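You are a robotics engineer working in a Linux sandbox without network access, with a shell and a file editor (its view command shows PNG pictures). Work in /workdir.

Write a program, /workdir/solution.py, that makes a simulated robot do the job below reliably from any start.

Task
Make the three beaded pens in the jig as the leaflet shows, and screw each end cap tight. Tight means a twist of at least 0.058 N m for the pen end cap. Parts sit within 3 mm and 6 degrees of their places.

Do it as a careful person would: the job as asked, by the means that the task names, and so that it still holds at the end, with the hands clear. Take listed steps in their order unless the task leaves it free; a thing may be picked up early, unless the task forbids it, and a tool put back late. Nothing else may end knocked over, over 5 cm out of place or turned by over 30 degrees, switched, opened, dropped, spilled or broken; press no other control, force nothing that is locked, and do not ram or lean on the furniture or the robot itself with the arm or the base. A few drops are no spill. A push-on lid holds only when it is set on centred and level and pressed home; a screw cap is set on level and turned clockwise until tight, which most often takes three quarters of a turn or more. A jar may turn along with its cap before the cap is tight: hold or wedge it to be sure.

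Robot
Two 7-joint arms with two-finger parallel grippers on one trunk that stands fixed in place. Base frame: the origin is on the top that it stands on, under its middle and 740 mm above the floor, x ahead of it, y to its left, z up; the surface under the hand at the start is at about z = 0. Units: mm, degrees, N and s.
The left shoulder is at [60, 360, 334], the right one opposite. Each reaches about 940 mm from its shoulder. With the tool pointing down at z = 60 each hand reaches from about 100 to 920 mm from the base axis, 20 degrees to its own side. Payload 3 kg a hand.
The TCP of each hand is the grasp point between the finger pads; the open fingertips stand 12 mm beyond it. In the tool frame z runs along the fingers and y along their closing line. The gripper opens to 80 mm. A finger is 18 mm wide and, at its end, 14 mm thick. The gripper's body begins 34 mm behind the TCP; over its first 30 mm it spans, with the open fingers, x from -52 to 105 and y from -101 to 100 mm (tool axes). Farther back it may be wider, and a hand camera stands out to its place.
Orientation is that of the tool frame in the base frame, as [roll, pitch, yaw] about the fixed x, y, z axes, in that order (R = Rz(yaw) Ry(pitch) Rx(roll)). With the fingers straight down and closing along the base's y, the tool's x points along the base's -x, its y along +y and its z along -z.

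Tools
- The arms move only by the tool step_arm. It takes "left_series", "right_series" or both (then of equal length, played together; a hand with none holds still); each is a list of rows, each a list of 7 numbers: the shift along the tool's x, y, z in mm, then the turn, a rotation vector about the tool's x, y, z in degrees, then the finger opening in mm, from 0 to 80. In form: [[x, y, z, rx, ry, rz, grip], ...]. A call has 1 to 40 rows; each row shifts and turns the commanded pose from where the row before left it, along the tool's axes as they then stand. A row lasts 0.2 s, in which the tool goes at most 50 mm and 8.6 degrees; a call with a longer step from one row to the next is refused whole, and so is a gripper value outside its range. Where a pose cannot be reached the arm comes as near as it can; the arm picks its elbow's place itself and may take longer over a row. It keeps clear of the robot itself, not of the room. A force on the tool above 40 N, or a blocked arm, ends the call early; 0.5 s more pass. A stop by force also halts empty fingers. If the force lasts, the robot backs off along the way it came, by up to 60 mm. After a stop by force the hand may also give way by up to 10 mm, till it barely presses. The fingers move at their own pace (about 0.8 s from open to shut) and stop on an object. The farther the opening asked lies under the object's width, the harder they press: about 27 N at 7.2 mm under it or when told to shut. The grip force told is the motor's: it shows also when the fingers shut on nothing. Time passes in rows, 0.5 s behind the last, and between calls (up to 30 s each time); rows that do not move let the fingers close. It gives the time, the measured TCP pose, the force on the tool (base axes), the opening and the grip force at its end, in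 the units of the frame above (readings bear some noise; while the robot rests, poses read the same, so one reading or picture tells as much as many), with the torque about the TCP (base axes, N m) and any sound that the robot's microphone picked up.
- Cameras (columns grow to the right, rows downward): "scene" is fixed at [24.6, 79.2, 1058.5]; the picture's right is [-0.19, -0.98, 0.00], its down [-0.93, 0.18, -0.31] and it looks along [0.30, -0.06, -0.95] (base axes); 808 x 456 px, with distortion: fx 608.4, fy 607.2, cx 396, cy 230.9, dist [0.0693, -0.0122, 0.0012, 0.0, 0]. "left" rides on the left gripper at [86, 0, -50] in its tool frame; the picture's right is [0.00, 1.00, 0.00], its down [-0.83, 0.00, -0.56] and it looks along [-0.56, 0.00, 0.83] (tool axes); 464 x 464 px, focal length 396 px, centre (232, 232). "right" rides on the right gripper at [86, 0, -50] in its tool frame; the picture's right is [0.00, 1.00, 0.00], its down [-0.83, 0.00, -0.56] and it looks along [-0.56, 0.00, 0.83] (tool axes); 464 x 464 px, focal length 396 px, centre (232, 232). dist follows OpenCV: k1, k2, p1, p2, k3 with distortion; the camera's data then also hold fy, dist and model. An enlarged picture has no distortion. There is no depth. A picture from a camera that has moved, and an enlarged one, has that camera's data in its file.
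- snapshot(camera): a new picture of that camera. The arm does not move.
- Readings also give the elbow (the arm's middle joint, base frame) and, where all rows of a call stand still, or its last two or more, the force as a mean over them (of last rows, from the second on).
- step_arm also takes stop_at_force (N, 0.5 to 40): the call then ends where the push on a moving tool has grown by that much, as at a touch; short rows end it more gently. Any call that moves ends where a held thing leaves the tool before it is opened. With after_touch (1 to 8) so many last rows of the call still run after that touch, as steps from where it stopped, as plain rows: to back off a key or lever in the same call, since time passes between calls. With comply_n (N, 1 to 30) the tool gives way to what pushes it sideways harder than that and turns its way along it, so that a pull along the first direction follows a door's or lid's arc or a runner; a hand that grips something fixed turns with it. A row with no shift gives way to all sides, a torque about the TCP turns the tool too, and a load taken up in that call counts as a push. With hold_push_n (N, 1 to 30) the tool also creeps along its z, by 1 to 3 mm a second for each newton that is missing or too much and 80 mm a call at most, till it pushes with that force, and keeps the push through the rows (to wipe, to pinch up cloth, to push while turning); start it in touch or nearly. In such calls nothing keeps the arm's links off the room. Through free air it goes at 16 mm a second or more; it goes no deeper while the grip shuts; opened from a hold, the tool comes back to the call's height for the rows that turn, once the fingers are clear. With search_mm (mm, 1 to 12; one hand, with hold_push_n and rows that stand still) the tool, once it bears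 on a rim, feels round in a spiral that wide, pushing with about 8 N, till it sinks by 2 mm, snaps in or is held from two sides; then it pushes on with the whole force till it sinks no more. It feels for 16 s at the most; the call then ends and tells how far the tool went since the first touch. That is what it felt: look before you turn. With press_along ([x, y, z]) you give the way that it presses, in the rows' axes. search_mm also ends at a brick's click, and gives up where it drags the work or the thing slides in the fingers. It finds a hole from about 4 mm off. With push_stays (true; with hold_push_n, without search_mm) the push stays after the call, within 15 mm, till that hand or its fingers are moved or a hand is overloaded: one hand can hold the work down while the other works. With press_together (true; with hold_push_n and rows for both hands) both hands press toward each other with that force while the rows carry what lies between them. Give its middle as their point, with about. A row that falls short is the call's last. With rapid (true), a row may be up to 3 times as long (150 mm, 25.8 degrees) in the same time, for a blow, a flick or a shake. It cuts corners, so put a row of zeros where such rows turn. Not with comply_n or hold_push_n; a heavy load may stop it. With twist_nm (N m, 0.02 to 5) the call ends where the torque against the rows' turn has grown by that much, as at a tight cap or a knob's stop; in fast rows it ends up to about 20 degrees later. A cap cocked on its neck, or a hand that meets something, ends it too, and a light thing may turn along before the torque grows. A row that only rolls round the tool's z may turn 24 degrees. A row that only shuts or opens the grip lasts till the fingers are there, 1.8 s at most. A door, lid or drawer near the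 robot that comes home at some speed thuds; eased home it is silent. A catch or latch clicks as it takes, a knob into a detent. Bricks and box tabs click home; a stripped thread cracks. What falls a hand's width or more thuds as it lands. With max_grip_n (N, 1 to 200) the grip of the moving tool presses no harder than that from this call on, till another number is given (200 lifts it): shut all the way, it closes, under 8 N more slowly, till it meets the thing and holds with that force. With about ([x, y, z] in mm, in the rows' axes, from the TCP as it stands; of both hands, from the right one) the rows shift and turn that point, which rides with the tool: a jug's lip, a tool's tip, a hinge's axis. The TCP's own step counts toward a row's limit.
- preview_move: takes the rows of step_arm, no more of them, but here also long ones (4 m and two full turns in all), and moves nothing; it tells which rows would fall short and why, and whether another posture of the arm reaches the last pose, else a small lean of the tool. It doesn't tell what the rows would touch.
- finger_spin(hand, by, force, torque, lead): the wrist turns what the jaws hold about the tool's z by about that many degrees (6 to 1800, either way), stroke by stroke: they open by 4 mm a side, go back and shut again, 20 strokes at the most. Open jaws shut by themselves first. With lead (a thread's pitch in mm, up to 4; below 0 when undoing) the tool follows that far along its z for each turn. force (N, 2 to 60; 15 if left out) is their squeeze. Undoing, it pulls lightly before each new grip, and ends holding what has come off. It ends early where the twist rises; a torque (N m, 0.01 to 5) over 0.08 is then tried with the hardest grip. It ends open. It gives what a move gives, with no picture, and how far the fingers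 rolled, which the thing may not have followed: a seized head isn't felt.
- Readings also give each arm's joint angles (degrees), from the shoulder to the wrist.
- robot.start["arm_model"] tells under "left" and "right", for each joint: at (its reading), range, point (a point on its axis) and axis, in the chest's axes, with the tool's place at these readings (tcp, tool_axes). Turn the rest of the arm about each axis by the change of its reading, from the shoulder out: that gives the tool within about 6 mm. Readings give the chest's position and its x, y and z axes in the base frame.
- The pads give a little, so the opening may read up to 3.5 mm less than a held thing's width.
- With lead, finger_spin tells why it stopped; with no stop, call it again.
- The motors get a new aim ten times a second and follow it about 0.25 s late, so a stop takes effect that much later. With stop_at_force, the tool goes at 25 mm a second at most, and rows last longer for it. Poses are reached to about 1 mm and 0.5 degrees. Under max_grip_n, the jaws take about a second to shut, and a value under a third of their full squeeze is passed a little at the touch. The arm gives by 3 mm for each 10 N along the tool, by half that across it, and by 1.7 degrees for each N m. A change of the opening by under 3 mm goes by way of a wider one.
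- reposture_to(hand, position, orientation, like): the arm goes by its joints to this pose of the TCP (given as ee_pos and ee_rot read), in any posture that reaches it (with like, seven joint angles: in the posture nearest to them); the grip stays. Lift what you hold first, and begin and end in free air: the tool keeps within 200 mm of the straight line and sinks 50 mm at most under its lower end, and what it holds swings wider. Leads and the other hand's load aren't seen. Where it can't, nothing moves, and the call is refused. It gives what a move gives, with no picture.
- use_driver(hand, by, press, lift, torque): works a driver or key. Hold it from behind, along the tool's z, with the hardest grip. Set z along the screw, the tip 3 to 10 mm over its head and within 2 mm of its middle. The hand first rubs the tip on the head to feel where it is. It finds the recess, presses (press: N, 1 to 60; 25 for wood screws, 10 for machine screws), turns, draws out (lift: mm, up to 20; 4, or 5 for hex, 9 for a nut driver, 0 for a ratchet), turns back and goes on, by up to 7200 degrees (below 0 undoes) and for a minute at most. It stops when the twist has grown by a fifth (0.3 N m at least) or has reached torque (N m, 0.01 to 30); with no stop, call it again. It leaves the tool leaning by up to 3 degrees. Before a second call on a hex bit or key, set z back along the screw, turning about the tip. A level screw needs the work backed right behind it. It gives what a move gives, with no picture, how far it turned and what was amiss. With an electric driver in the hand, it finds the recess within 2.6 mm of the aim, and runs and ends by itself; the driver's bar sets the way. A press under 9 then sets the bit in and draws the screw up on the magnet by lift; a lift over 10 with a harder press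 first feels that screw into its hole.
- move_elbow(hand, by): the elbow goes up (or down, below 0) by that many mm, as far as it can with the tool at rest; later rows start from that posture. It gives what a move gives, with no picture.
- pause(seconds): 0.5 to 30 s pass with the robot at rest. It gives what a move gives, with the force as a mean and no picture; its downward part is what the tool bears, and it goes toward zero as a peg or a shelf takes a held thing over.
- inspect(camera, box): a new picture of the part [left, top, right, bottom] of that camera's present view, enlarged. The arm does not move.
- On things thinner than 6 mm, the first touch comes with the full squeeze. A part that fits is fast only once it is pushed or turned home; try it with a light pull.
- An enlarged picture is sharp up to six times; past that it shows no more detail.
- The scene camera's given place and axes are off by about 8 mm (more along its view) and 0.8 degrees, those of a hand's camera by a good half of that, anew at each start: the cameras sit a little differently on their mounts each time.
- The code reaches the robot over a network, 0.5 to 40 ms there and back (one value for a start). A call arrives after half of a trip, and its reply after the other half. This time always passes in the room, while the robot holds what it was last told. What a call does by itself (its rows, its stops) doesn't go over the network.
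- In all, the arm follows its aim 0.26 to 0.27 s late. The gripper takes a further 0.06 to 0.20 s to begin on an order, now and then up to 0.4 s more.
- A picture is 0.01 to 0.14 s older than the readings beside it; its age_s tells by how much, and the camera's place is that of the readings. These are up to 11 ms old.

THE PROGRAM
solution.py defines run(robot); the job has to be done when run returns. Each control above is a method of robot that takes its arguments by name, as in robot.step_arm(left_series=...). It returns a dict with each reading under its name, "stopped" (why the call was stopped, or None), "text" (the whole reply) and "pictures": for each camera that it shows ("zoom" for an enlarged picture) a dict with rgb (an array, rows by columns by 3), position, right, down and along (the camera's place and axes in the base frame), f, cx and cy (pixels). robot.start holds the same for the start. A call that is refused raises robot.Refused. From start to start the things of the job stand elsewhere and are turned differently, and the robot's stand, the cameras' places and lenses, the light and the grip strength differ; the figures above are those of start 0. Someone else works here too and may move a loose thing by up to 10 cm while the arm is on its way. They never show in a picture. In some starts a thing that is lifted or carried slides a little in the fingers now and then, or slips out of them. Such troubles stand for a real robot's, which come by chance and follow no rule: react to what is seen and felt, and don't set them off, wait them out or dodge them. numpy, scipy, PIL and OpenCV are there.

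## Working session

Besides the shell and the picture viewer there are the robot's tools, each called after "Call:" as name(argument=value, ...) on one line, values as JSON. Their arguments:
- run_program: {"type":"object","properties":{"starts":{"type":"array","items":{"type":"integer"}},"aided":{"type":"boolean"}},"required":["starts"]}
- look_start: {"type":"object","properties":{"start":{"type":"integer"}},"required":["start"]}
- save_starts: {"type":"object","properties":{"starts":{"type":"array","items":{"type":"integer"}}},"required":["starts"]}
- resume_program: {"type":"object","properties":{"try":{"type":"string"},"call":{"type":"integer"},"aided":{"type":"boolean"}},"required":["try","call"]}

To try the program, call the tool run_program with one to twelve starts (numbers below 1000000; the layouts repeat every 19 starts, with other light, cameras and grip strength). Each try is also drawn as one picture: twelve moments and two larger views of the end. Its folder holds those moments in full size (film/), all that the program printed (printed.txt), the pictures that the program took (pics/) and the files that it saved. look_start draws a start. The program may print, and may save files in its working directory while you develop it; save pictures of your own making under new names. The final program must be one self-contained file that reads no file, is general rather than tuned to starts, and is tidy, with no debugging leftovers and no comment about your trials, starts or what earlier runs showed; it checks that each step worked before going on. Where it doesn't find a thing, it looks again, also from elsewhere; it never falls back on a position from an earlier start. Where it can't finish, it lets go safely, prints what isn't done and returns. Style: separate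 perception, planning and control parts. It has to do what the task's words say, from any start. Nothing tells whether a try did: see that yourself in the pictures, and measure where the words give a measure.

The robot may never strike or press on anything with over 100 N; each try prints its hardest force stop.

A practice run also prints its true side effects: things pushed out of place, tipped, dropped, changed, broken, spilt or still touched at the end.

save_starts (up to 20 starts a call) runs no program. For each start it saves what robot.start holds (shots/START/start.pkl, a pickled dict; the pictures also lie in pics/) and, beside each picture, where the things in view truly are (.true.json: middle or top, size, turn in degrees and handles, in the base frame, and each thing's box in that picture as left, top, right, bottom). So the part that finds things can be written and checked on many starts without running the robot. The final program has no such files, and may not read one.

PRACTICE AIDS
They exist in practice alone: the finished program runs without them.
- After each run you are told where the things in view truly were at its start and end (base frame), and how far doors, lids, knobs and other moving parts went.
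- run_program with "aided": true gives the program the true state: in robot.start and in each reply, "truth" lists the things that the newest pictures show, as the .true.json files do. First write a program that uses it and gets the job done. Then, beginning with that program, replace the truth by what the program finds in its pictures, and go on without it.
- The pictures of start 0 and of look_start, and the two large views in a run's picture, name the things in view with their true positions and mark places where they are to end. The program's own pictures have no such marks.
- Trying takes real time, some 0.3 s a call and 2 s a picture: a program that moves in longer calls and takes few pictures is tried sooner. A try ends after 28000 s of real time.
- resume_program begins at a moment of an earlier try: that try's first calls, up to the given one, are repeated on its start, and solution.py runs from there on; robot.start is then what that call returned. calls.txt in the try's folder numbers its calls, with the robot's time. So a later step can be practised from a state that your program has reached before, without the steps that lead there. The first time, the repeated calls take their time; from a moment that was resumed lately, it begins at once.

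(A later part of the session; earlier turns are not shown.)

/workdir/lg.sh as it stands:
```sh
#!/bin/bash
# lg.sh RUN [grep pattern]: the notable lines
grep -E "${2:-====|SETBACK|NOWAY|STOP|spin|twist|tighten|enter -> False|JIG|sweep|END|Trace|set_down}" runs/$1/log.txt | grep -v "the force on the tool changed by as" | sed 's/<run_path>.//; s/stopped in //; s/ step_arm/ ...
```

View /workdir/start0/pics/000_scene.png

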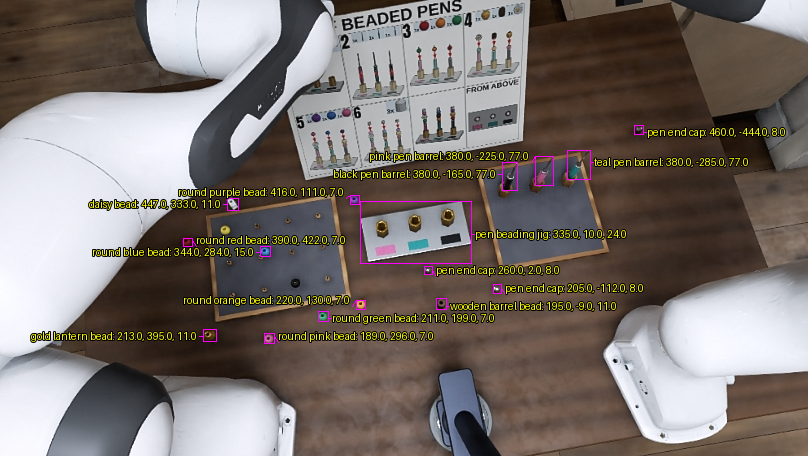

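```bash
cd /workdir && cat dev/p2.py; cat mont.py; ls shots/0 shots/0/pics; ./lg.sh 026_start62 "." 200 | awk '$1>=990 && $1<=1046'; ./lg.sh 026_start66 "." 200 | awk '$1>=125 && $1<=330' | head -30
```

```text
exec(open('/workdir/dev/p1.py').read().split("if __name__=='__main__':\n  for n in map")[0])
for n in map(int,sys.argv[1:]):
    sc,P=full_scene(n); KK=kins(n); P+=[('barrel',q) for q in sc.parts[:3]]
    pen=sc.pens[1]
    for name,q in P:
        if 'yellow' in name or 'black bead' in name: continue
        pen.barrel=None if q.kind is BARREL else Part(BARREL,sc.socket(pen)+[0,0,33],np.eye(3),None)
        o=f'{n} {name.replace(" bead","")[-8:]:8s} {q.p[:2].round()} {q.lean:.0f}: '; good=False
        for k in KK:
            g=next(grasps(sc,k,q),None)
            if not g: o+=f'none | '; continue
            pl=next(placings(sc,k,g.load,g.opening,pen,g.pose.yaw),None)
            eyes=[]; at=q.p if q.kind is not BARREL else q.tip; vs=''
            for i in range(2):
                v=next(viewpoints(sc,k,at,(110,180,260) if q.kind is not BARREL else (45,90),0,20,None,eyes,q),None)
                if v: eyes.append(v.pose.p+v.pose.R@CAMERA_AT)
            vs=f' v{angle_between(eyes[0]-at,eyes[1]-at):.0f}' if len(eyes)==2 else ' NOVIEW'
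            r=pl and next(routes(sc,k,g.pose.raised(30),pl.pose.raised(50),g.opening,g.load),None)
            o+=f'c{g.cost:.1f} y{g.pose.yaw:.0f} t{g.pose.tilt} d{int(g.direct)} -> '+(f'y{pl.pose.yaw:.0f} t{pl.pose.tilt:.0f}' if pl else 'NOPL')+vs+(f' h{r[0][-1].p[2]:.0f}' if r else ' NOROUTE')+' | '
            good|=bool(g.cost<3.5 and pl and r and len(eyes)==2 and angle_between(eyes[0]-at,eyes[1]-at)>25)
        if not good: print(o)
import sys,cv2,glob,numpy as np,os
def mont(files,out,cols=3,h=464,label=True):
    ims=[]
    for f in files:
        im=cv2.imread(f) if isinstance(f,str) else f
        s=h/im.shape[0]; im=cv2.resize(im,(int(im.shape[1]*s),h),interpolation=cv2.INTER_AREA if s<1 else cv2.INTER_CUBIC)
        if isinstance(f,str) and label: cv2.putText(im,os.path.basename(f)[:-4],(3,14),0,0.5,(0,255,255),1)
        ims.append(im)
    rows=[np.hstack(ims[i:i+cols]) for i in range(0,len(ims),cols)]
    W=max(r.shape[1] for r in rows)
    cv2.imwrite(out,np.vstack([np.pad(r,((0,0),(0,W-r.shape[1]),(0,0))) for r in rows]))
if __name__=='__main__':
    d=sys.argv[1]
    if not os.path.isdir(d): d=sorted(glob.glob('/workdir/runs/*'))[-1] if d=='last' else glob.glob(f'/workdir/runs/{d}*')[0]
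    cols=int(sys.argv[2]); h=int(sys.argv[3]); fs=[]
    for p in sys.argv[4:]: fs+=sorted(glob.glob(f'{d}/pics/{p}*.png')) or sorted(glob.glob(f'{d}/{p}*.png'))
    mont(fs,'/workdir/tmp/a.png',cols,h)
shots/0:
pics
start.pkl

shots/0/pics:
000_left.json
000_left.png
000_left.true.json
000_right.json
000_right.png
000_right.true.json
000_scene.json
000_scene.png
000_scene.true.json
 990  1776   #164 measure_load 0.1s sup 0.60 at [ 0.4 -0.1  5.9] axis [   0    0 -100] moved [ 0.  -0.1 -0.6] <end cap err [ 0.3 -0.6  0.1] yaw 58 tilt 0>
 990  1776  pick -> width 12.2 of 12.7 F 21.6
 994  1782   #165 measure_barrel 1.0s 2v barrel [345.  -50.8  80.5] lean 2.6 yaw -3.0 sup 0.73 tip [348.1 -50.8 149.4] <black barrel err [-0.  -0.8 -0.5] yaw -150 tilt 3>
 995  1782   #166 measure_load 0.1s sup 0.68 at [ 0.4 -0.1  5.9] axis [   0    0 -100] moved [ 0.  -0.1 -0.6] <end cap err [-0.2 -1.  -0.3] yaw 118 tilt 0>
 997  1786   #167 measure_load 0.1s sup 0.67 at [ 0.4 -0.1  5.9] axis [   0    0 -100] moved [ 0.  -0.1 -0.6] <end cap err [ 0.1 -0.7 -0.2] yaw 118 tilt 0>
 997  1786 enter goal [348.2 -50.4 158.3] yaw 90 tilt 0 mouth [348.1 -50.8 149.4]
1004  1794  enter -> True [-0.6  0.1  0.2] F [-1.8, 0.2, 1.3]
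1009  1803   #168 measure_seat 0.1s end cap 1v  [348.4 -51.2 150.8] lean 2.5 yaw -44.4 sup 0.65 over 0.4 <end cap err [ 0.4 -1.2 -2.2] yaw 16 tilt 2>
1009  1803 screw_down == black right real 2256
1013  1808   #169 measure_barrel 0.7s 2v barrel [344.5 -50.9  80.9] lean 2.8 yaw -4.7 sup 0.63 tip [347.9 -50.6 149.8] <black barrel err [-0.5 -0.9 -0.1] yaw -151 tilt 2>
1025  1826  hold -> [348.8 -50.1 156.4] yaw 212 tilt 0 F [-0.6, 0.6, -0.3]
1026  1904   spin 937.0 11 [346.2 -48.7 153.9]
1027  1937   STOP right finger_spin the twist at the wrist rose to the torque asked for {} [343.8 -48.1 153.5] F [0.3, 0.7, 0.4] q [ 26  -2  22 152   1  29 -14]
1027  1937   spin 170.0 6 [343.8 -48.1 153.5]
1031  1942   #170 measure_seat 0.1s end cap 1v  [345.5 -50.1 148.2] lean 0.7 yaw -1.4 sup 0.20 over -2.6 <end cap err [ 2.5 -0.1 -2.8] yaw -5 tilt 0>
1033  1946   #171 measure_seat 0.2s end cap 2v  [346.  -53.2 156.3] lean 1.6 yaw 1.8 sup 0.29 over 5.4 <end cap err [ 3.  -3.2  5.3] yaw -5 tilt 0>
1035  1950   #172 measure_seat 0.2s end cap 3v  [346.6 -49.6 157.1] lean 0.2 yaw 0.7 sup 0.23 over 6.3 <end cap err [3.6 0.4 6.1] yaw -5 tilt 0>
1035  1950 recover SETBACK Dropped: it is no longer on its pen
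1037  1955 fit ======== chrome end cap -> black  real 2484 cpu 224
1042  1978   #173 measure_part 1.3s 2v None <black barrel err [-36.4  10.  -62.6] yaw -157 tilt 0>
1044  1984   #174 measure_part 2.1s 3v None <black barrel err [-36.4  10.  -62.6] yaw -157 tilt 0>
1044  1984 search_near SEARCH [344.5 -50.9  80.9]
 127   206   #38 measure_barrel 1.0s 2v barrel [ 379.9 -275.1   76.7] lean 0.1 yaw -0.2 sup 0.72 tip [ 380.1 -275.2  145.7] <pink barrel err [-0.1 -0.1 -0.3] yaw -90 tilt 0>
 128   211  approach -> right [ 380.  -275.2  120.7] yaw 60 tilt 0 cost 1.1 direct True at [-0.   0.1 44. ] q [ 18 -19  -4 168  -2  31 -44]
 133   214   #39 measure_again 0.1s sup 0.69 moved [0.3 0.2 0. ] tip [0.1 0.1 0. ] <pink barrel err [ 0.2  0.1 -0.3] yaw -90 tilt 0>
 140   225   #40 measure_load 0.3s sup 0.65 at [ 0.4 -0.1 42.6] axis [  -1    0 -100] moved [ 0.3 -0.1 -0.5] <pink barrel err [-0.1  0.   0.5] yaw -90 tilt 0>
 140   225  pick -> width 2.4 of 3.0 F 21.0
 141   227   STOP right row 7 (right hand): the held thing left the tool; the commanded pose is now the measured one {} [ 381.  -275.9  284. ] F [0.9, -0.2, -0.1] q [ 18 -36  -3 160  -2  56 -44]
 141   227 recover SETBACK Dropped: it slipped out of the fingers
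 144   233 search_near SEARCH [ 381.  -275.9  284.1]
 156   239   #41 measure_barrel 0.4s 2v barrel [ 380.1 -335.5   76.3] lean 1.0 yaw 2.3 sup 0.54 tip [ 380.4 -334.3  145.3] <teal barrel err [ 0.1 -0.5 -0.7] yaw -90 tilt 0>
 156   239   #42 measure_barrel 0.4s 2v barrel [ 381.6 -275.2   76.8] lean 1.4 yaw 17.5 sup 0.10 tip [ 383.3 -275.6  145.8] <pink barrel err [-10.4   4.8  -8.2] yaw -91 tilt 15>
 156   239   #43 measure_barrel 0.4s 2v barrel [ 379.2 -214.4   75.9] lean 0.6 yaw 0.4 sup 0.58 tip [ 379.8 -214.8  144.9] <black barrel err [-0.8  0.6 -1.1] yaw -90 tilt 0>
 156   239   #44 find_small_parts 3.6s end0.43(289,-76)
 161   258   #45 measure_part 1.0s 2v round bead [400.9  85.9   7. ] lean 0.0 yaw -0.4 sup 0.74 hsv [339.2900085449219, 0.4699999988079071, 0.8199999928474426] <pink bead err [-0.1 -0.1 -0. ] yaw -81 
 161   258 sweep_table (0, 0, 0)
 235   334   #46 measure_barrel 0.6s 2v barrel [ 380.4 -335.7   76.5] lean 0.5 yaw 0.8 sup 0.55 tip [ 379.9 -335.3  145.5] <pink barrel err [-11.6 -55.7  -8.5] yaw -91 tilt 15>
 235   334   #47 measure_barrel 0.4s 2v barrel [ 378.7 -274.4   76.1] lean 1.8 yaw -10.7 sup 0.08 tip [ 377.3 -272.8  145. ] <pink barrel err [-13.3   5.6  -8.9] yaw -91 tilt 15>
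 235   334   #48 measure_barrel 0.2s 1v barrel [ 379.9 -215.9   76.5] lean 0.5 yaw 3.8 sup 0.58 tip [ 380.3 -215.4  145.5] <black barrel err [-0.1 -0.9 -0.5] yaw -90 tilt 0>
 235   334   #49 find_small_parts 28.6s rou0.70(401,87) end0.61(184,-233) end0.55(337,-116) woo0.46(379,-278)
 235   334 sweep_table (35, -45, 0)
 309   438   #50 measure_barrel 0.7s 3v barrel [ 380.3 -334.7   76.8] lean 0.7 yaw -3.5 sup 0.54 tip [ 379.7 -335.2  145.8] <black barrel err [   0.3 -119.7   -0.2] yaw -90 tilt 0>
 309   438   #51 measure_barrel 0.8s 3v barrel [ 380.9 -273.8   77.1] lean 1.3 yaw 0.3 sup 0.18 tip [ 382.5 -273.5  146.1] <black barrel err [  0.9 -58.8   0.1] yaw -90 tilt 0>
 309   438   #52 measure_barrel 0.7s 3v barrel [ 380.3 -215.2   76.1] lean 0.4 yaw -8.6 sup 0.58 tip [ 380.7 -215.2  145.1] <black barrel err [ 0.3 -0.2 -0.9] yaw -90 tilt 0>
 309   438   #53 find_small_parts 25.1s woo0.47(276,188) rou0.45(424,154) end0.42(247,18) end0.41(229,28) end0.40(314,-12)
 309   438 sweep_table (-35, 45, 0)
```

```bash
cd /workdir && cp -r src src_026 && ls && wc -l src/* && cat src/a_head.py src/b1_camera.py src/b2_fit.py
```

```text
build.py
dev
lg.sh
mont.py
pics
runs
shots
solution.py
src
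src_016
src_019
src_026
start0
tmp
   111 src/a_head.py
   142 src/b1_camera.py
   223 src/b2_fit.py
   168 src/b3_shapes.py
   254 src/b4_scene.py
   230 src/b5_survey.py
   356 src/c_plan.py
   206 src/d_arm.py
   265 src/e_cell.py
   300 src/f_job.py
  2255 total
"""Makes three beaded pens in their jig and screws their end caps tight.

Units are mm, degrees, N and s; places are given in the robot's base frame.
The file has four parts: perception, planning, control and the job itself.
"""
from dataclasses import dataclass, field, replace
from heapq import merge
from itertools import islice, product

import cv2
import numpy as np
from scipy import fft, ndimage, optimize
from scipy.spatial.transform import Rotation

UP = np.array([0.0, 0.0, 1.0])
CAMERA_AT = np.array([86.0, 0.0, -50.0])            # hand camera, tool frame; its axes are right, down, along
CAMERA_AXES = np.array([[0.0, -0.8269, -0.5623], [1.0, 0.0, 0.0], [0.0, -0.5623, 0.8269]])
CAMERA_DOWN_TILT = 34.0                             # the tool's tilt that makes it look straight down


class Setback(Exception):
    """A step did not work; it can be tried again."""


class Dropped(Setback):
    """The part that was held is no longer in the fingers."""


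def unit(v):
    v = np.asarray(v, float)
    return v / np.sqrt((v * v).sum(-1, keepdims=True) + 1e-24)


def cross(a, b):
    a, b = np.asarray(a), np.asarray(b)
    return a[..., [1, 2, 0]] * b[..., [2, 0, 1]] - a[..., [2, 0, 1]] * b[..., [1, 2, 0]]


def wrap(angle, period=360.0):
    return (angle + period / 2) % period - period / 2


def heading(yaw):
    angle = np.radians(yaw)
    return np.stack([np.cos(angle), np.sin(angle), 0.0 * angle], -1)


def bearing(v):
    return float(np.degrees(np.arctan2(v[1], v[0])))


def turn(rotvec):
    return Rotation.from_rotvec(rotvec, degrees=True).as_matrix()


def rotvec_of(matrix):
    return Rotation.from_matrix(matrix).as_rotvec(degrees=True)


def angle_between(a, b):
    return float(np.degrees(np.arccos(np.clip(unit(a) @ unit(b), -1.0, 1.0))))


def turn_onto(a, b):
    """The least turn that takes one direction to another."""
    return turn(angle_between(a, b) * unit(cross(a, b)))


def tool_axes(yaw, tilt):
    """Tool frame with a level closing line. At tilt 0 the fingers point down and the
    camera looks toward the yaw; a positive tilt raises the camera."""
    ahead, across = heading(yaw), heading(np.add(yaw, 90))
    c, s = np.cos(np.radians(tilt))[..., None], np.sin(np.radians(tilt))[..., None]
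    return np.stack([s * UP - c * ahead, across, -c * UP - s * ahead], -1)


@dataclass(frozen=True)
class Pose:
    """A tool pose. The yaw is not wrapped, so that it also tells the way round."""
    p: np.ndarray
    yaw: float
    tilt: float = 0.0

    @property
    def R(self):
        return tool_axes(self.yaw, self.tilt)

    def shifted(self, shift):
        return replace(self, p=self.p + shift)

    def raised(self, dz):
        return self.shifted(dz * UP)

    def at_height(self, z):
        return self.raised(z - self.p[2])

    def toward(self, other, share):
        return Pose(self.p + share * (other.p - self.p), self.yaw + share * (other.yaw - self.yaw),
                    self.tilt + share * (other.tilt - self.tilt))

    def near(self, other):
        return np.linalg.norm(self.p - other.p) < 30 and abs(self.yaw - other.yaw) < 12 and abs(self.tilt - other.tilt) < 4

    @staticmethod
    def putting(point, place, yaw, tilt):
        """The pose that puts a point of the tool frame at a place."""
        return Pose(place - tool_axes(yaw, tilt) @ point, yaw, tilt)

    @staticmethod
    def looking_at(place, yaw, tilt, distance):
        return Pose.putting(CAMERA_AT + distance * CAMERA_AXES[:, 2], np.asarray(place, float), yaw, tilt)


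# ======================================================================================
# Perception: cameras
# ======================================================================================

class Camera:
    """A hand camera: how far it sits off its nominal mount (shift and turn, own axes), how
    well that is known, and how far its arm's frame lies off the common one."""

    def __init__(self):
        self.error, self.doubt, self.arm_offset = np.zeros(6), 9.0, np.zeros(3)


class View:
    """One picture together with the poses of its camera and of the tool that bears it."""

    def __init__(self, picture, camera, opening):
        self.rgb, self.camera, self.opening = np.asarray(picture["rgb"], np.uint8), camera, opening
        self.f, self.centre = float(picture["f"]), np.array([picture["cx"], picture["cy"]]) - 0.5
        u, _, vt = np.linalg.svd(np.column_stack([picture["right"], picture["down"], picture["along"]]))
        self.nominal = np.array(picture["position"], float), u @ vt
        self.place()

    def place(self):
        position, axes = self.nominal
        self.eye = position + self.camera.arm_offset + axes @ self.camera.error[:3]
        self.axes = axes @ turn(self.camera.error[3:])
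        self.tool_R = axes @ CAMERA_AXES.T
        self.tool_p = position + self.camera.arm_offset - self.tool_R @ CAMERA_AT

    def depth(self, points):
        return (np.asarray(points, float) - self.eye) @ self.axes[:, 2]

    def project(self, points):
        local = (np.asarray(points, float) - self.eye) @ self.axes
        return self.centre + self.f * local[..., :2] / np.maximum(local[..., 2:], 1.0)

    def rays(self, pixels):
        flat = (np.asarray(pixels, float) - self.centre) / self.f
        return unit(np.concatenate([flat, np.ones_like(flat[..., :1])], -1) @ self.axes.T)

    def on_level(self, pixels, z):
        rays = self.rays(pixels)
        return self.eye + rays * ((z - self.eye[2]) / np.minimum(rays[..., 2:], -1e-3))

    def shows(self, points):
        """Whether these points lie in the picture with no finger before them."""
        pixels, doubt = self.project(points), self.camera.doubt
        inside = ((pixels >= 2) & (pixels <= np.array(self.rgb.shape[1::-1]) - 3)).all(-1)
        eye, ray = (self.eye - self.tool_p) @ self.tool_R, (points - self.eye) @ self.tool_R
        inward, onward = np.maximum(-ray[..., 0], 1e-6), np.maximum(ray[..., 2], 1e-6)
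        enter = (eye[0] - 9.0 - doubt) / inward
        leave = np.minimum(np.minimum((eye[0] + 11.0) / inward, (12.0 + doubt - eye[2]) / onward), 1.0)
        return inside & ((leave < enter) | (np.abs(eye[1] + leave * ray[..., 1]) < self.opening / 2 - doubt))


def match_features(views):
    """Pairs of views with the pixels at which both show the same spots."""
    sift, found = cv2.SIFT_create(900, contrastThreshold=0.015, enable_precise_upscale=True), []
    for view in views:
        rows, columns = np.indices(view.rgb.shape[:2])
        mask = view.shows(view.eye + 400 * view.rays(np.dstack([columns, rows]))).astype(np.uint8)
        points, descriptors = sift.detectAndCompute(cv2.cvtColor(view.rgb, cv2.COLOR_RGB2GRAY), mask)
        found.append((np.array([point.pt for point in points]), descriptors))
    pairs = []
    for i, (points_i, descriptors_i) in enumerate(found):
        for j, (points_j, descriptors_j) in enumerate(found[:i]):
            if min(len(points_i), len(points_j)) < 8 or np.linalg.norm(views[i].eye - views[j].eye) < 40:
                continue
            good = np.array([(a.queryIdx, a.trainIdx) for a, b in cv2.BFMatcher().knnMatch(descriptors_i, descriptors_j, k=2)
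                             if a.distance < 0.75 * b.distance])
            if len(good) >= 6:
                pairs.append((views[i], views[j], points_i[good[:, 0]], points_j[good[:, 1]]))
    return pairs


def epipolar_errors(a, b, pixels_a, pixels_b):
    base, rays_b = unit(b.eye - a.eye), b.rays(pixels_b)
    normal_a, normal_b = cross(base, a.rays(pixels_a)), cross(base, rays_b)
    return a.f * (normal_a * rays_b).sum(1) / np.sqrt((normal_a ** 2 + normal_b ** 2).sum(1))


def triangulate(a, b, pixels_a, pixels_b):
    rays_a, rays_b = a.rays(pixels_a), b.rays(pixels_b)
    across = cross(rays_a, rays_b)
    reach = (cross(b.eye - a.eye, rays_b) * across).sum(1) / np.maximum((across ** 2).sum(1), 1e-9)
    return a.eye + rays_a * reach[:, None]


def calibrate(cameras, views):
    """Finds the two cameras' errors from spots seen in several views. Returns those spots."""
    pairs = match_features(views)
    spread = np.array(2 * [12.0, 12.0, 12.0, 1.0, 1.0, 1.0] + 3 * [0.7])

    def errors(x):
        for camera, error, sign in zip(cameras, (x[:6], x[6:12]), (0.5, -0.5)):
            camera.error, camera.arm_offset = error, sign * x[12:]
        for view in views:
            view.place()
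        return [epipolar_errors(*pair) for pair in pairs]

    x = np.zeros(15)
    for scale in (5.0, 2.0, 0.8, 0.4, 0.25):
        kept = [np.abs(error) < 4 * scale for error in errors(x)]
        pairs = [(a, b, pa[keep], pb[keep]) for (a, b, pa, pb), keep in zip(pairs, kept) if keep.sum() >= 5]
        x = optimize.least_squares(lambda x: np.concatenate([*errors(x), 0.25 * x / spread]), x,
                                   loss="soft_l1", f_scale=scale, max_nfev=4).x
    errors(x)
    for camera in cameras:
        camera.doubt = 3.0
    return np.vstack([np.zeros((0, 3))] + [triangulate(*pair) for pair in pairs])


def calibrate_near(camera, sightings, middle):
    """Refines a camera's error from close views of known places, given as (view, place,
    pixel). The places may be turned together about their middle. Returns whether they agree."""
    start, spread = np.concatenate([camera.error, camera.arm_offset, [0.0]]), np.array([3, 3, 3, 0.5, 0.5, 0.5, 2, 2, 2, 1])

    def errors(x):
        camera.error, camera.arm_offset, R = x[:6], x[6:9], turn(x[9] * UP)
        for view, _, _ in sightings:
            view.place()
        return np.concatenate([(view.project(middle + R @ (place - middle)) - pixel) * view.depth(place) / view.f
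                               for view, place, pixel in sightings] + [0.15 * (x - start) / spread])

    x = optimize.least_squares(errors, start, loss="soft_l1", f_scale=0.2).x
    agree = np.abs(errors(x)).mean() < 0.6
    errors(x if agree else start)
    camera.doubt = 0.8 if agree else camera.doubt
    return agree


def stitch(whole, quarters):
    """One fine picture from the enlarged quarters of a picture, evened out to its brightness."""
    rows = np.asarray(whole["rgb"]).shape[0] // 2
    evened = []
    for (i, j), quarter in zip(product((0, 1), repeat=2), quarters):
        wanted = np.asarray(whole["rgb"])[i * rows:(i + 1) * rows, j * rows:(j + 1) * rows].mean((0, 1))
        rgb = np.asarray(quarter["rgb"], np.float32)
        evened.append(np.clip(rgb * wanted / np.maximum(rgb.mean((0, 1)), 1.0), 0, 255).astype(np.uint8))
    return {**quarters[0], "rgb": np.vstack([np.hstack(evened[:2]), np.hstack(evened[2:])])}


# ======================================================================================
# Perception: fitting the edges of a known shape to pictures
# ======================================================================================

@dataclass
class Lines:
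    """Edge samples: places, directions, the normals of the two faces that meet there, and
    the weight of a sample when it is an outline (one face seen) or a crease (both seen)."""
    at: np.ndarray
    along: np.ndarray
    face_a: np.ndarray
    face_b: np.ndarray
    outline: np.ndarray
    crease: np.ndarray

    @staticmethod
    def through(corners, face_a, face_b, outline, crease, step=1.0):
        """Samples a chain of corners; the normals are given once or for each link."""
        corners = np.asarray(corners, float)
        links = np.diff(corners, axis=0)
        lengths = np.linalg.norm(links, axis=1)
        marks = np.concatenate([[0.0], np.cumsum(lengths)])
        count = max(1, round(marks[-1] / step))
        spots = (np.arange(count) + 0.5) * marks[-1] / count
        i = np.searchsorted(marks, spots) - 1
        faces = [np.broadcast_to(unit(face), links.shape)[i] for face in (face_a, face_b)]
        weights = [np.full(count, weight * marks[-1] / count) for weight in (outline, crease)]
        return Lines(corners[i] + unit(links[i]) * (spots - marks[i])[:, None], unit(links[i]), *faces, *weights)

    @staticmethod
    def join(parts):
        return Lines(*(np.concatenate([getattr(part, name) for part in parts]) for name in Lines.__annotations__))


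class Shape:
    """A rigid shape: convex bodies give outlines, lines give all other edges."""

    def __init__(self, bodies=(), lines=(), hides=None):
        self.bodies, self.lines, self.hides = bodies, Lines.join(lines) if lines else None, hides
        self.points = np.vstack([*bodies, *([self.lines.at] if lines else [])])

    def about(self, point):
        """The same shape with its origin at a point of it."""
        hides = self.hides and (lambda at, sight: self.hides(at + point, sight))
        return Shape([body - point for body in self.bodies], [replace(self.lines, at=self.lines.at - point)], hides)

    def edges(self, eye):
        """Places, directions and weights of the edges seen from the eye (own frame)."""
        found = [self.outline_of(body, eye) for body in self.bodies]
        if self.lines:
            lines, sight = self.lines, unit(eye - self.lines.at)
            a, b = (lines.face_a * sight).sum(1), (lines.face_b * sight).sum(1)
            weight = np.where(np.minimum(a, b) > 0.06, lines.crease, np.where(a * b < 0, lines.outline, 0.0))
            weight = weight * np.linalg.norm(cross(lines.along, sight), axis=1)
            found.append((lines.at[weight > 0], lines.along[weight > 0], weight[weight > 0]))
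        at, along, weight = (np.concatenate(column) for column in zip(*found))
        if self.hides:
            seen = ~self.hides(at, unit(eye - at))
            at, along, weight = at[seen], along[seen], weight[seen]
        return at, along, weight

    @staticmethod
    def outline_of(body, eye, step=1.0):
        sight = unit(body.mean(0) - eye)
        side = unit(cross(sight, [0.6, 0.64, 0.48]))
        flat = (body - eye) @ np.column_stack([side, cross(sight, side)]) / ((body - eye) @ sight)[:, None]
        flat *= np.linalg.norm(body.mean(0) - eye)
        loop = cv2.convexHull(flat.astype(np.float32), returnPoints=False)[:, 0]
        loop = np.append(loop, loop[0])
        marks = np.concatenate([[0.0], np.cumsum(np.linalg.norm(np.diff(flat[loop], axis=0), axis=1))])
        spots = np.arange(0.5 * step, marks[-1], step)
        i = np.searchsorted(marks, spots) - 1
        links = body[loop[i + 1]] - body[loop[i]]
        share = (spots - marks[i]) / (marks[i + 1] - marks[i])
        return body[loop[i]] + links * share[:, None], unit(links), np.full(len(spots), step)


def sample(image, pixels, border=cv2.BORDER_CONSTANT):
    pixels = np.asarray(pixels, np.float32)
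    flat = pixels.reshape(-1, pixels.shape[-2], 2) if pixels.ndim > 2 else pixels[None]
    values = cv2.remap(image, flat, None, cv2.INTER_LINEAR, borderMode=border)
    return values.reshape(pixels.shape[:-1] + image.shape[2:])


def sharp_gradients(rgb, blur=1.0, shown=None):
    """Colour gradients without the soft ones of shadows and wood grain, scaled so that 1
    is what just stands out from the picture's own grain."""
    tone = np.sqrt(rgb.astype(np.float32) + 12.0)
    band = cv2.GaussianBlur(tone, (0, 0), blur) - cv2.GaussianBlur(tone, (0, 0), 2.6 * blur)
    gx, gy = (cv2.Scharr(band, cv2.CV_32F, dx, 1 - dx, scale=blur / 32) for dx in (1, 0))
    sizes = np.sqrt((gx ** 2 + gy ** 2).sum(2))
    floor = max(3.5 * np.percentile(sizes[::3, ::3] if shown is None or not shown.any() else sizes[shown], 35), 0.02)
    return gx / floor, gy / floor


def edge_field(gx, gy, faint=2.0):
    """Complex picture: its size tells how clearly an edge is there (0 to 1), its angle is
    twice that of the edge's normal."""
    xx, yy, xy = (gx * gx).sum(2), (gy * gy).sum(2), (gx * gy).sum(2)
    return (xx - yy + 2j * xy) / (xx + yy + faint ** 2)


class Patch:
    """The part of a view round a place, made ready for edge fitting."""
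    FINEST_MM = 0.11

    def __init__(self, view, place, reach):
        self.view = view
        mm_per_px, size = max(view.depth(place), 50.0) / view.f, np.array(view.rgb.shape[1::-1])
        low = np.clip(np.floor(view.project(place) - 1.25 * reach / mm_per_px), 0, size - 24).astype(int)
        high = np.clip(np.ceil(view.project(place) + 1.25 * reach / mm_per_px), low + 24, size).astype(int)
        crop = view.rgb[low[1]:high[1], low[0]:high[0]]
        self.zoom = min(1.0, mm_per_px / self.FINEST_MM)
        self.rgb = cv2.resize(crop, None, fx=self.zoom, fy=self.zoom, interpolation=cv2.INTER_AREA)
        self.low, self.mm_per_px = low, mm_per_px / self.zoom
        self.gx, self.gy = sharp_gradients(self.rgb)

    def project(self, points):
        return (self.view.project(points) - self.low + 0.5) * self.zoom - 0.5

    def edges_of(self, shape, p, R):
        """The shape's visible edges: places in space, pixels, normals, weights."""
        at, along, weight = shape.edges(R.T @ (self.view.eye - p))
        at, along = p + at @ R.T, along @ R.T
        shown = self.view.shows(at)
        at, along, weight = at[shown], along[shown], weight[shown]
        pixels = self.project(at)
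        tangent = unit(self.project(at + 0.1 * along) - pixels)
        return at, pixels, np.column_stack([-tangent[:, 1], tangent[:, 0]]), weight

    def nearest_edges(self, pixels, normals, reach_mm):
        """For each sample the offset (mm) along its normal to the likeliest edge of the
        same direction, and how clear that edge is (0 to 1)."""
        reach = max(reach_mm / self.mm_per_px, 1.0)
        steps = np.arange(-np.ceil(2 * reach), np.ceil(2 * reach) + 0.1, 0.5 if reach < 3 else 1.0)
        spots = pixels[:, None] + steps[:, None] * normals[:, None]
        gx, gy = sample(self.gx, spots), sample(self.gy, spots)
        across = ((gx * normals[:, None, :1] + gy * normals[:, None, 1:]) ** 2).sum(2)
        total = (gx ** 2 + gy ** 2).sum(2) + 1e-9
        size = np.sqrt(across)
        before, here, after = size[:, :-2], size[:, 1:-1], size[:, 2:]
        around = ndimage.maximum_filter1d(size, int(7 / (steps[1] - steps[0])) | 1, axis=1)[:, 1:-1]
        clear = ((across / total) ** 4 * across / (across + 2.0))[:, 1:-1] * np.minimum(1.0, (here / (0.6 * around + 1e-9)) ** 2)
        clear = clear * ((here >= before) & (here >= after))
        offset = steps[1:-1] + 0.5 * (steps[1] - steps[0]) * (after - before) / np.maximum(2 * here - before - after, 1e-6)
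        worth = clear * np.exp(-0.5 * np.minimum(offset / reach, 9.0) ** 2)
        rows, best = np.arange(len(pixels)), worth.argmax(1)
        return np.where(worth[rows, best] > 0, offset[rows, best], 0.0) * self.mm_per_px, worth[rows, best]


@dataclass
class Fit:
    p: np.ndarray
    R: np.ndarray
    support: float = 0.0        # share of the shape's edges that the pictures show
    evidence: float = 0.0       # length of shown edges less that of missing ones


def refine(shape, patches, p, R, spread=(5, 5, 5, 30, 30, 30), frame=np.eye(3), reaches=(1.0, 0.7, 0.5, 0.35, 0.25, 0.2)):
    """Moves the shape onto the pictures' edges. The spread (shifts and turns about the
    frame's axes) tells how far it may be from the pose given."""
    stiffness = 1.0 / np.square(np.maximum(spread, 1e-3))
    moved = np.zeros(6)
    for reach in reaches:
        normal, right = np.diag(stiffness), -stiffness * moved
        for patch in patches:
            at, pixels, normals, weight = patch.edges_of(shape, p, R)
            if len(at):
                offset, worth = patch.nearest_edges(pixels, normals, reach)
                view = patch.view
                flat = (view.project(at) - view.centre) / view.f
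                pull = np.column_stack([normals, -(normals * flat).sum(1)]) @ view.axes.T
                pull *= (view.f * patch.zoom * patch.mm_per_px / view.depth(at))[:, None]
                slope = np.hstack([pull @ frame, np.radians(cross(at - p, pull)) @ frame])
                trust = weight * worth / 0.3 ** 2
                normal, right = normal + slope.T @ (slope * trust[:, None]), right + slope.T @ (trust * offset)
        step = np.linalg.solve(normal, right)
        moved += step
        p, R = p + frame @ step[:3], turn(frame @ step[3:]) @ R
    return judge(shape, patches, p, R)


def judge(shape, patches, p, R, reach=0.22):
    shown = total = 0.0
    for patch in patches:
        _, pixels, normals, weight = patch.edges_of(shape, p, R)
        if len(weight):
            shown += weight @ patch.nearest_edges(pixels, normals, reach)[1]
            total += weight.sum()
    return Fit(p, R, shown / max(total, 1e-6), (shown - 0.35 * total) / len(patches))


def best_fit(shape, patches, starts, **how):
    return max((refine(shape, patches, p, R, **how) for p, R in starts), key=lambda fit: fit.evidence)


def search(shape, patches, p, turns, shifts, keep):
    """Tries each of the turns at each of the shifts from p. Returns the best poses."""
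    scores = np.zeros((len(turns), len(shifts)))
    for patch in patches:
        shrink = min(1.0, patch.mm_per_px / 0.45)
        field_ = edge_field(patch.gx, patch.gy)
        coarse = cv2.resize(np.dstack([field_.real, field_.imag]).astype(np.float32), None, fx=shrink, fy=shrink,
                            interpolation=cv2.INTER_AREA)
        coarse = cv2.GaussianBlur(coarse, (0, 0), 0.9) * max(1.0, 0.6 / shrink)
        moves = np.round((patch.project(p + shifts) - patch.project(p)) * shrink).astype(int)
        pad = np.abs(moves).max() + 1
        padded = np.pad(coarse[..., 0] + 1j * coarse[..., 1], pad).astype(np.complex64)
        moves, which = np.unique(moves @ [1, padded.shape[1]], return_inverse=True)
        for k, R in enumerate(turns):
            _, pixels, normals, weight = patch.edges_of(shape, p, R)
            cells = np.clip(np.round((pixels + 0.5) * shrink - 0.5).astype(int), 0, np.array(coarse.shape[1::-1]) - 1) + pad
            wanted = (weight * (normals[:, 0] - 1j * normals[:, 1]) ** 2).astype(np.complex64)
            found = np.einsum("i,ij", wanted, padded.ravel()[(cells @ [1, padded.shape[1]])[:, None] + moves])
            scores[k] += (found.real - 0.2 * weight.sum())[which]
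    return [(p + shifts[scores[k].argmax()], turns[k]) for k in np.argsort(-scores.max(1))[:keep]]


def shift_grid(reach, step, heights):
    across = np.arange(-reach, reach + 1e-6, step)
    return np.array(np.meshgrid(across, across, heights)).reshape(3, -1).T
```

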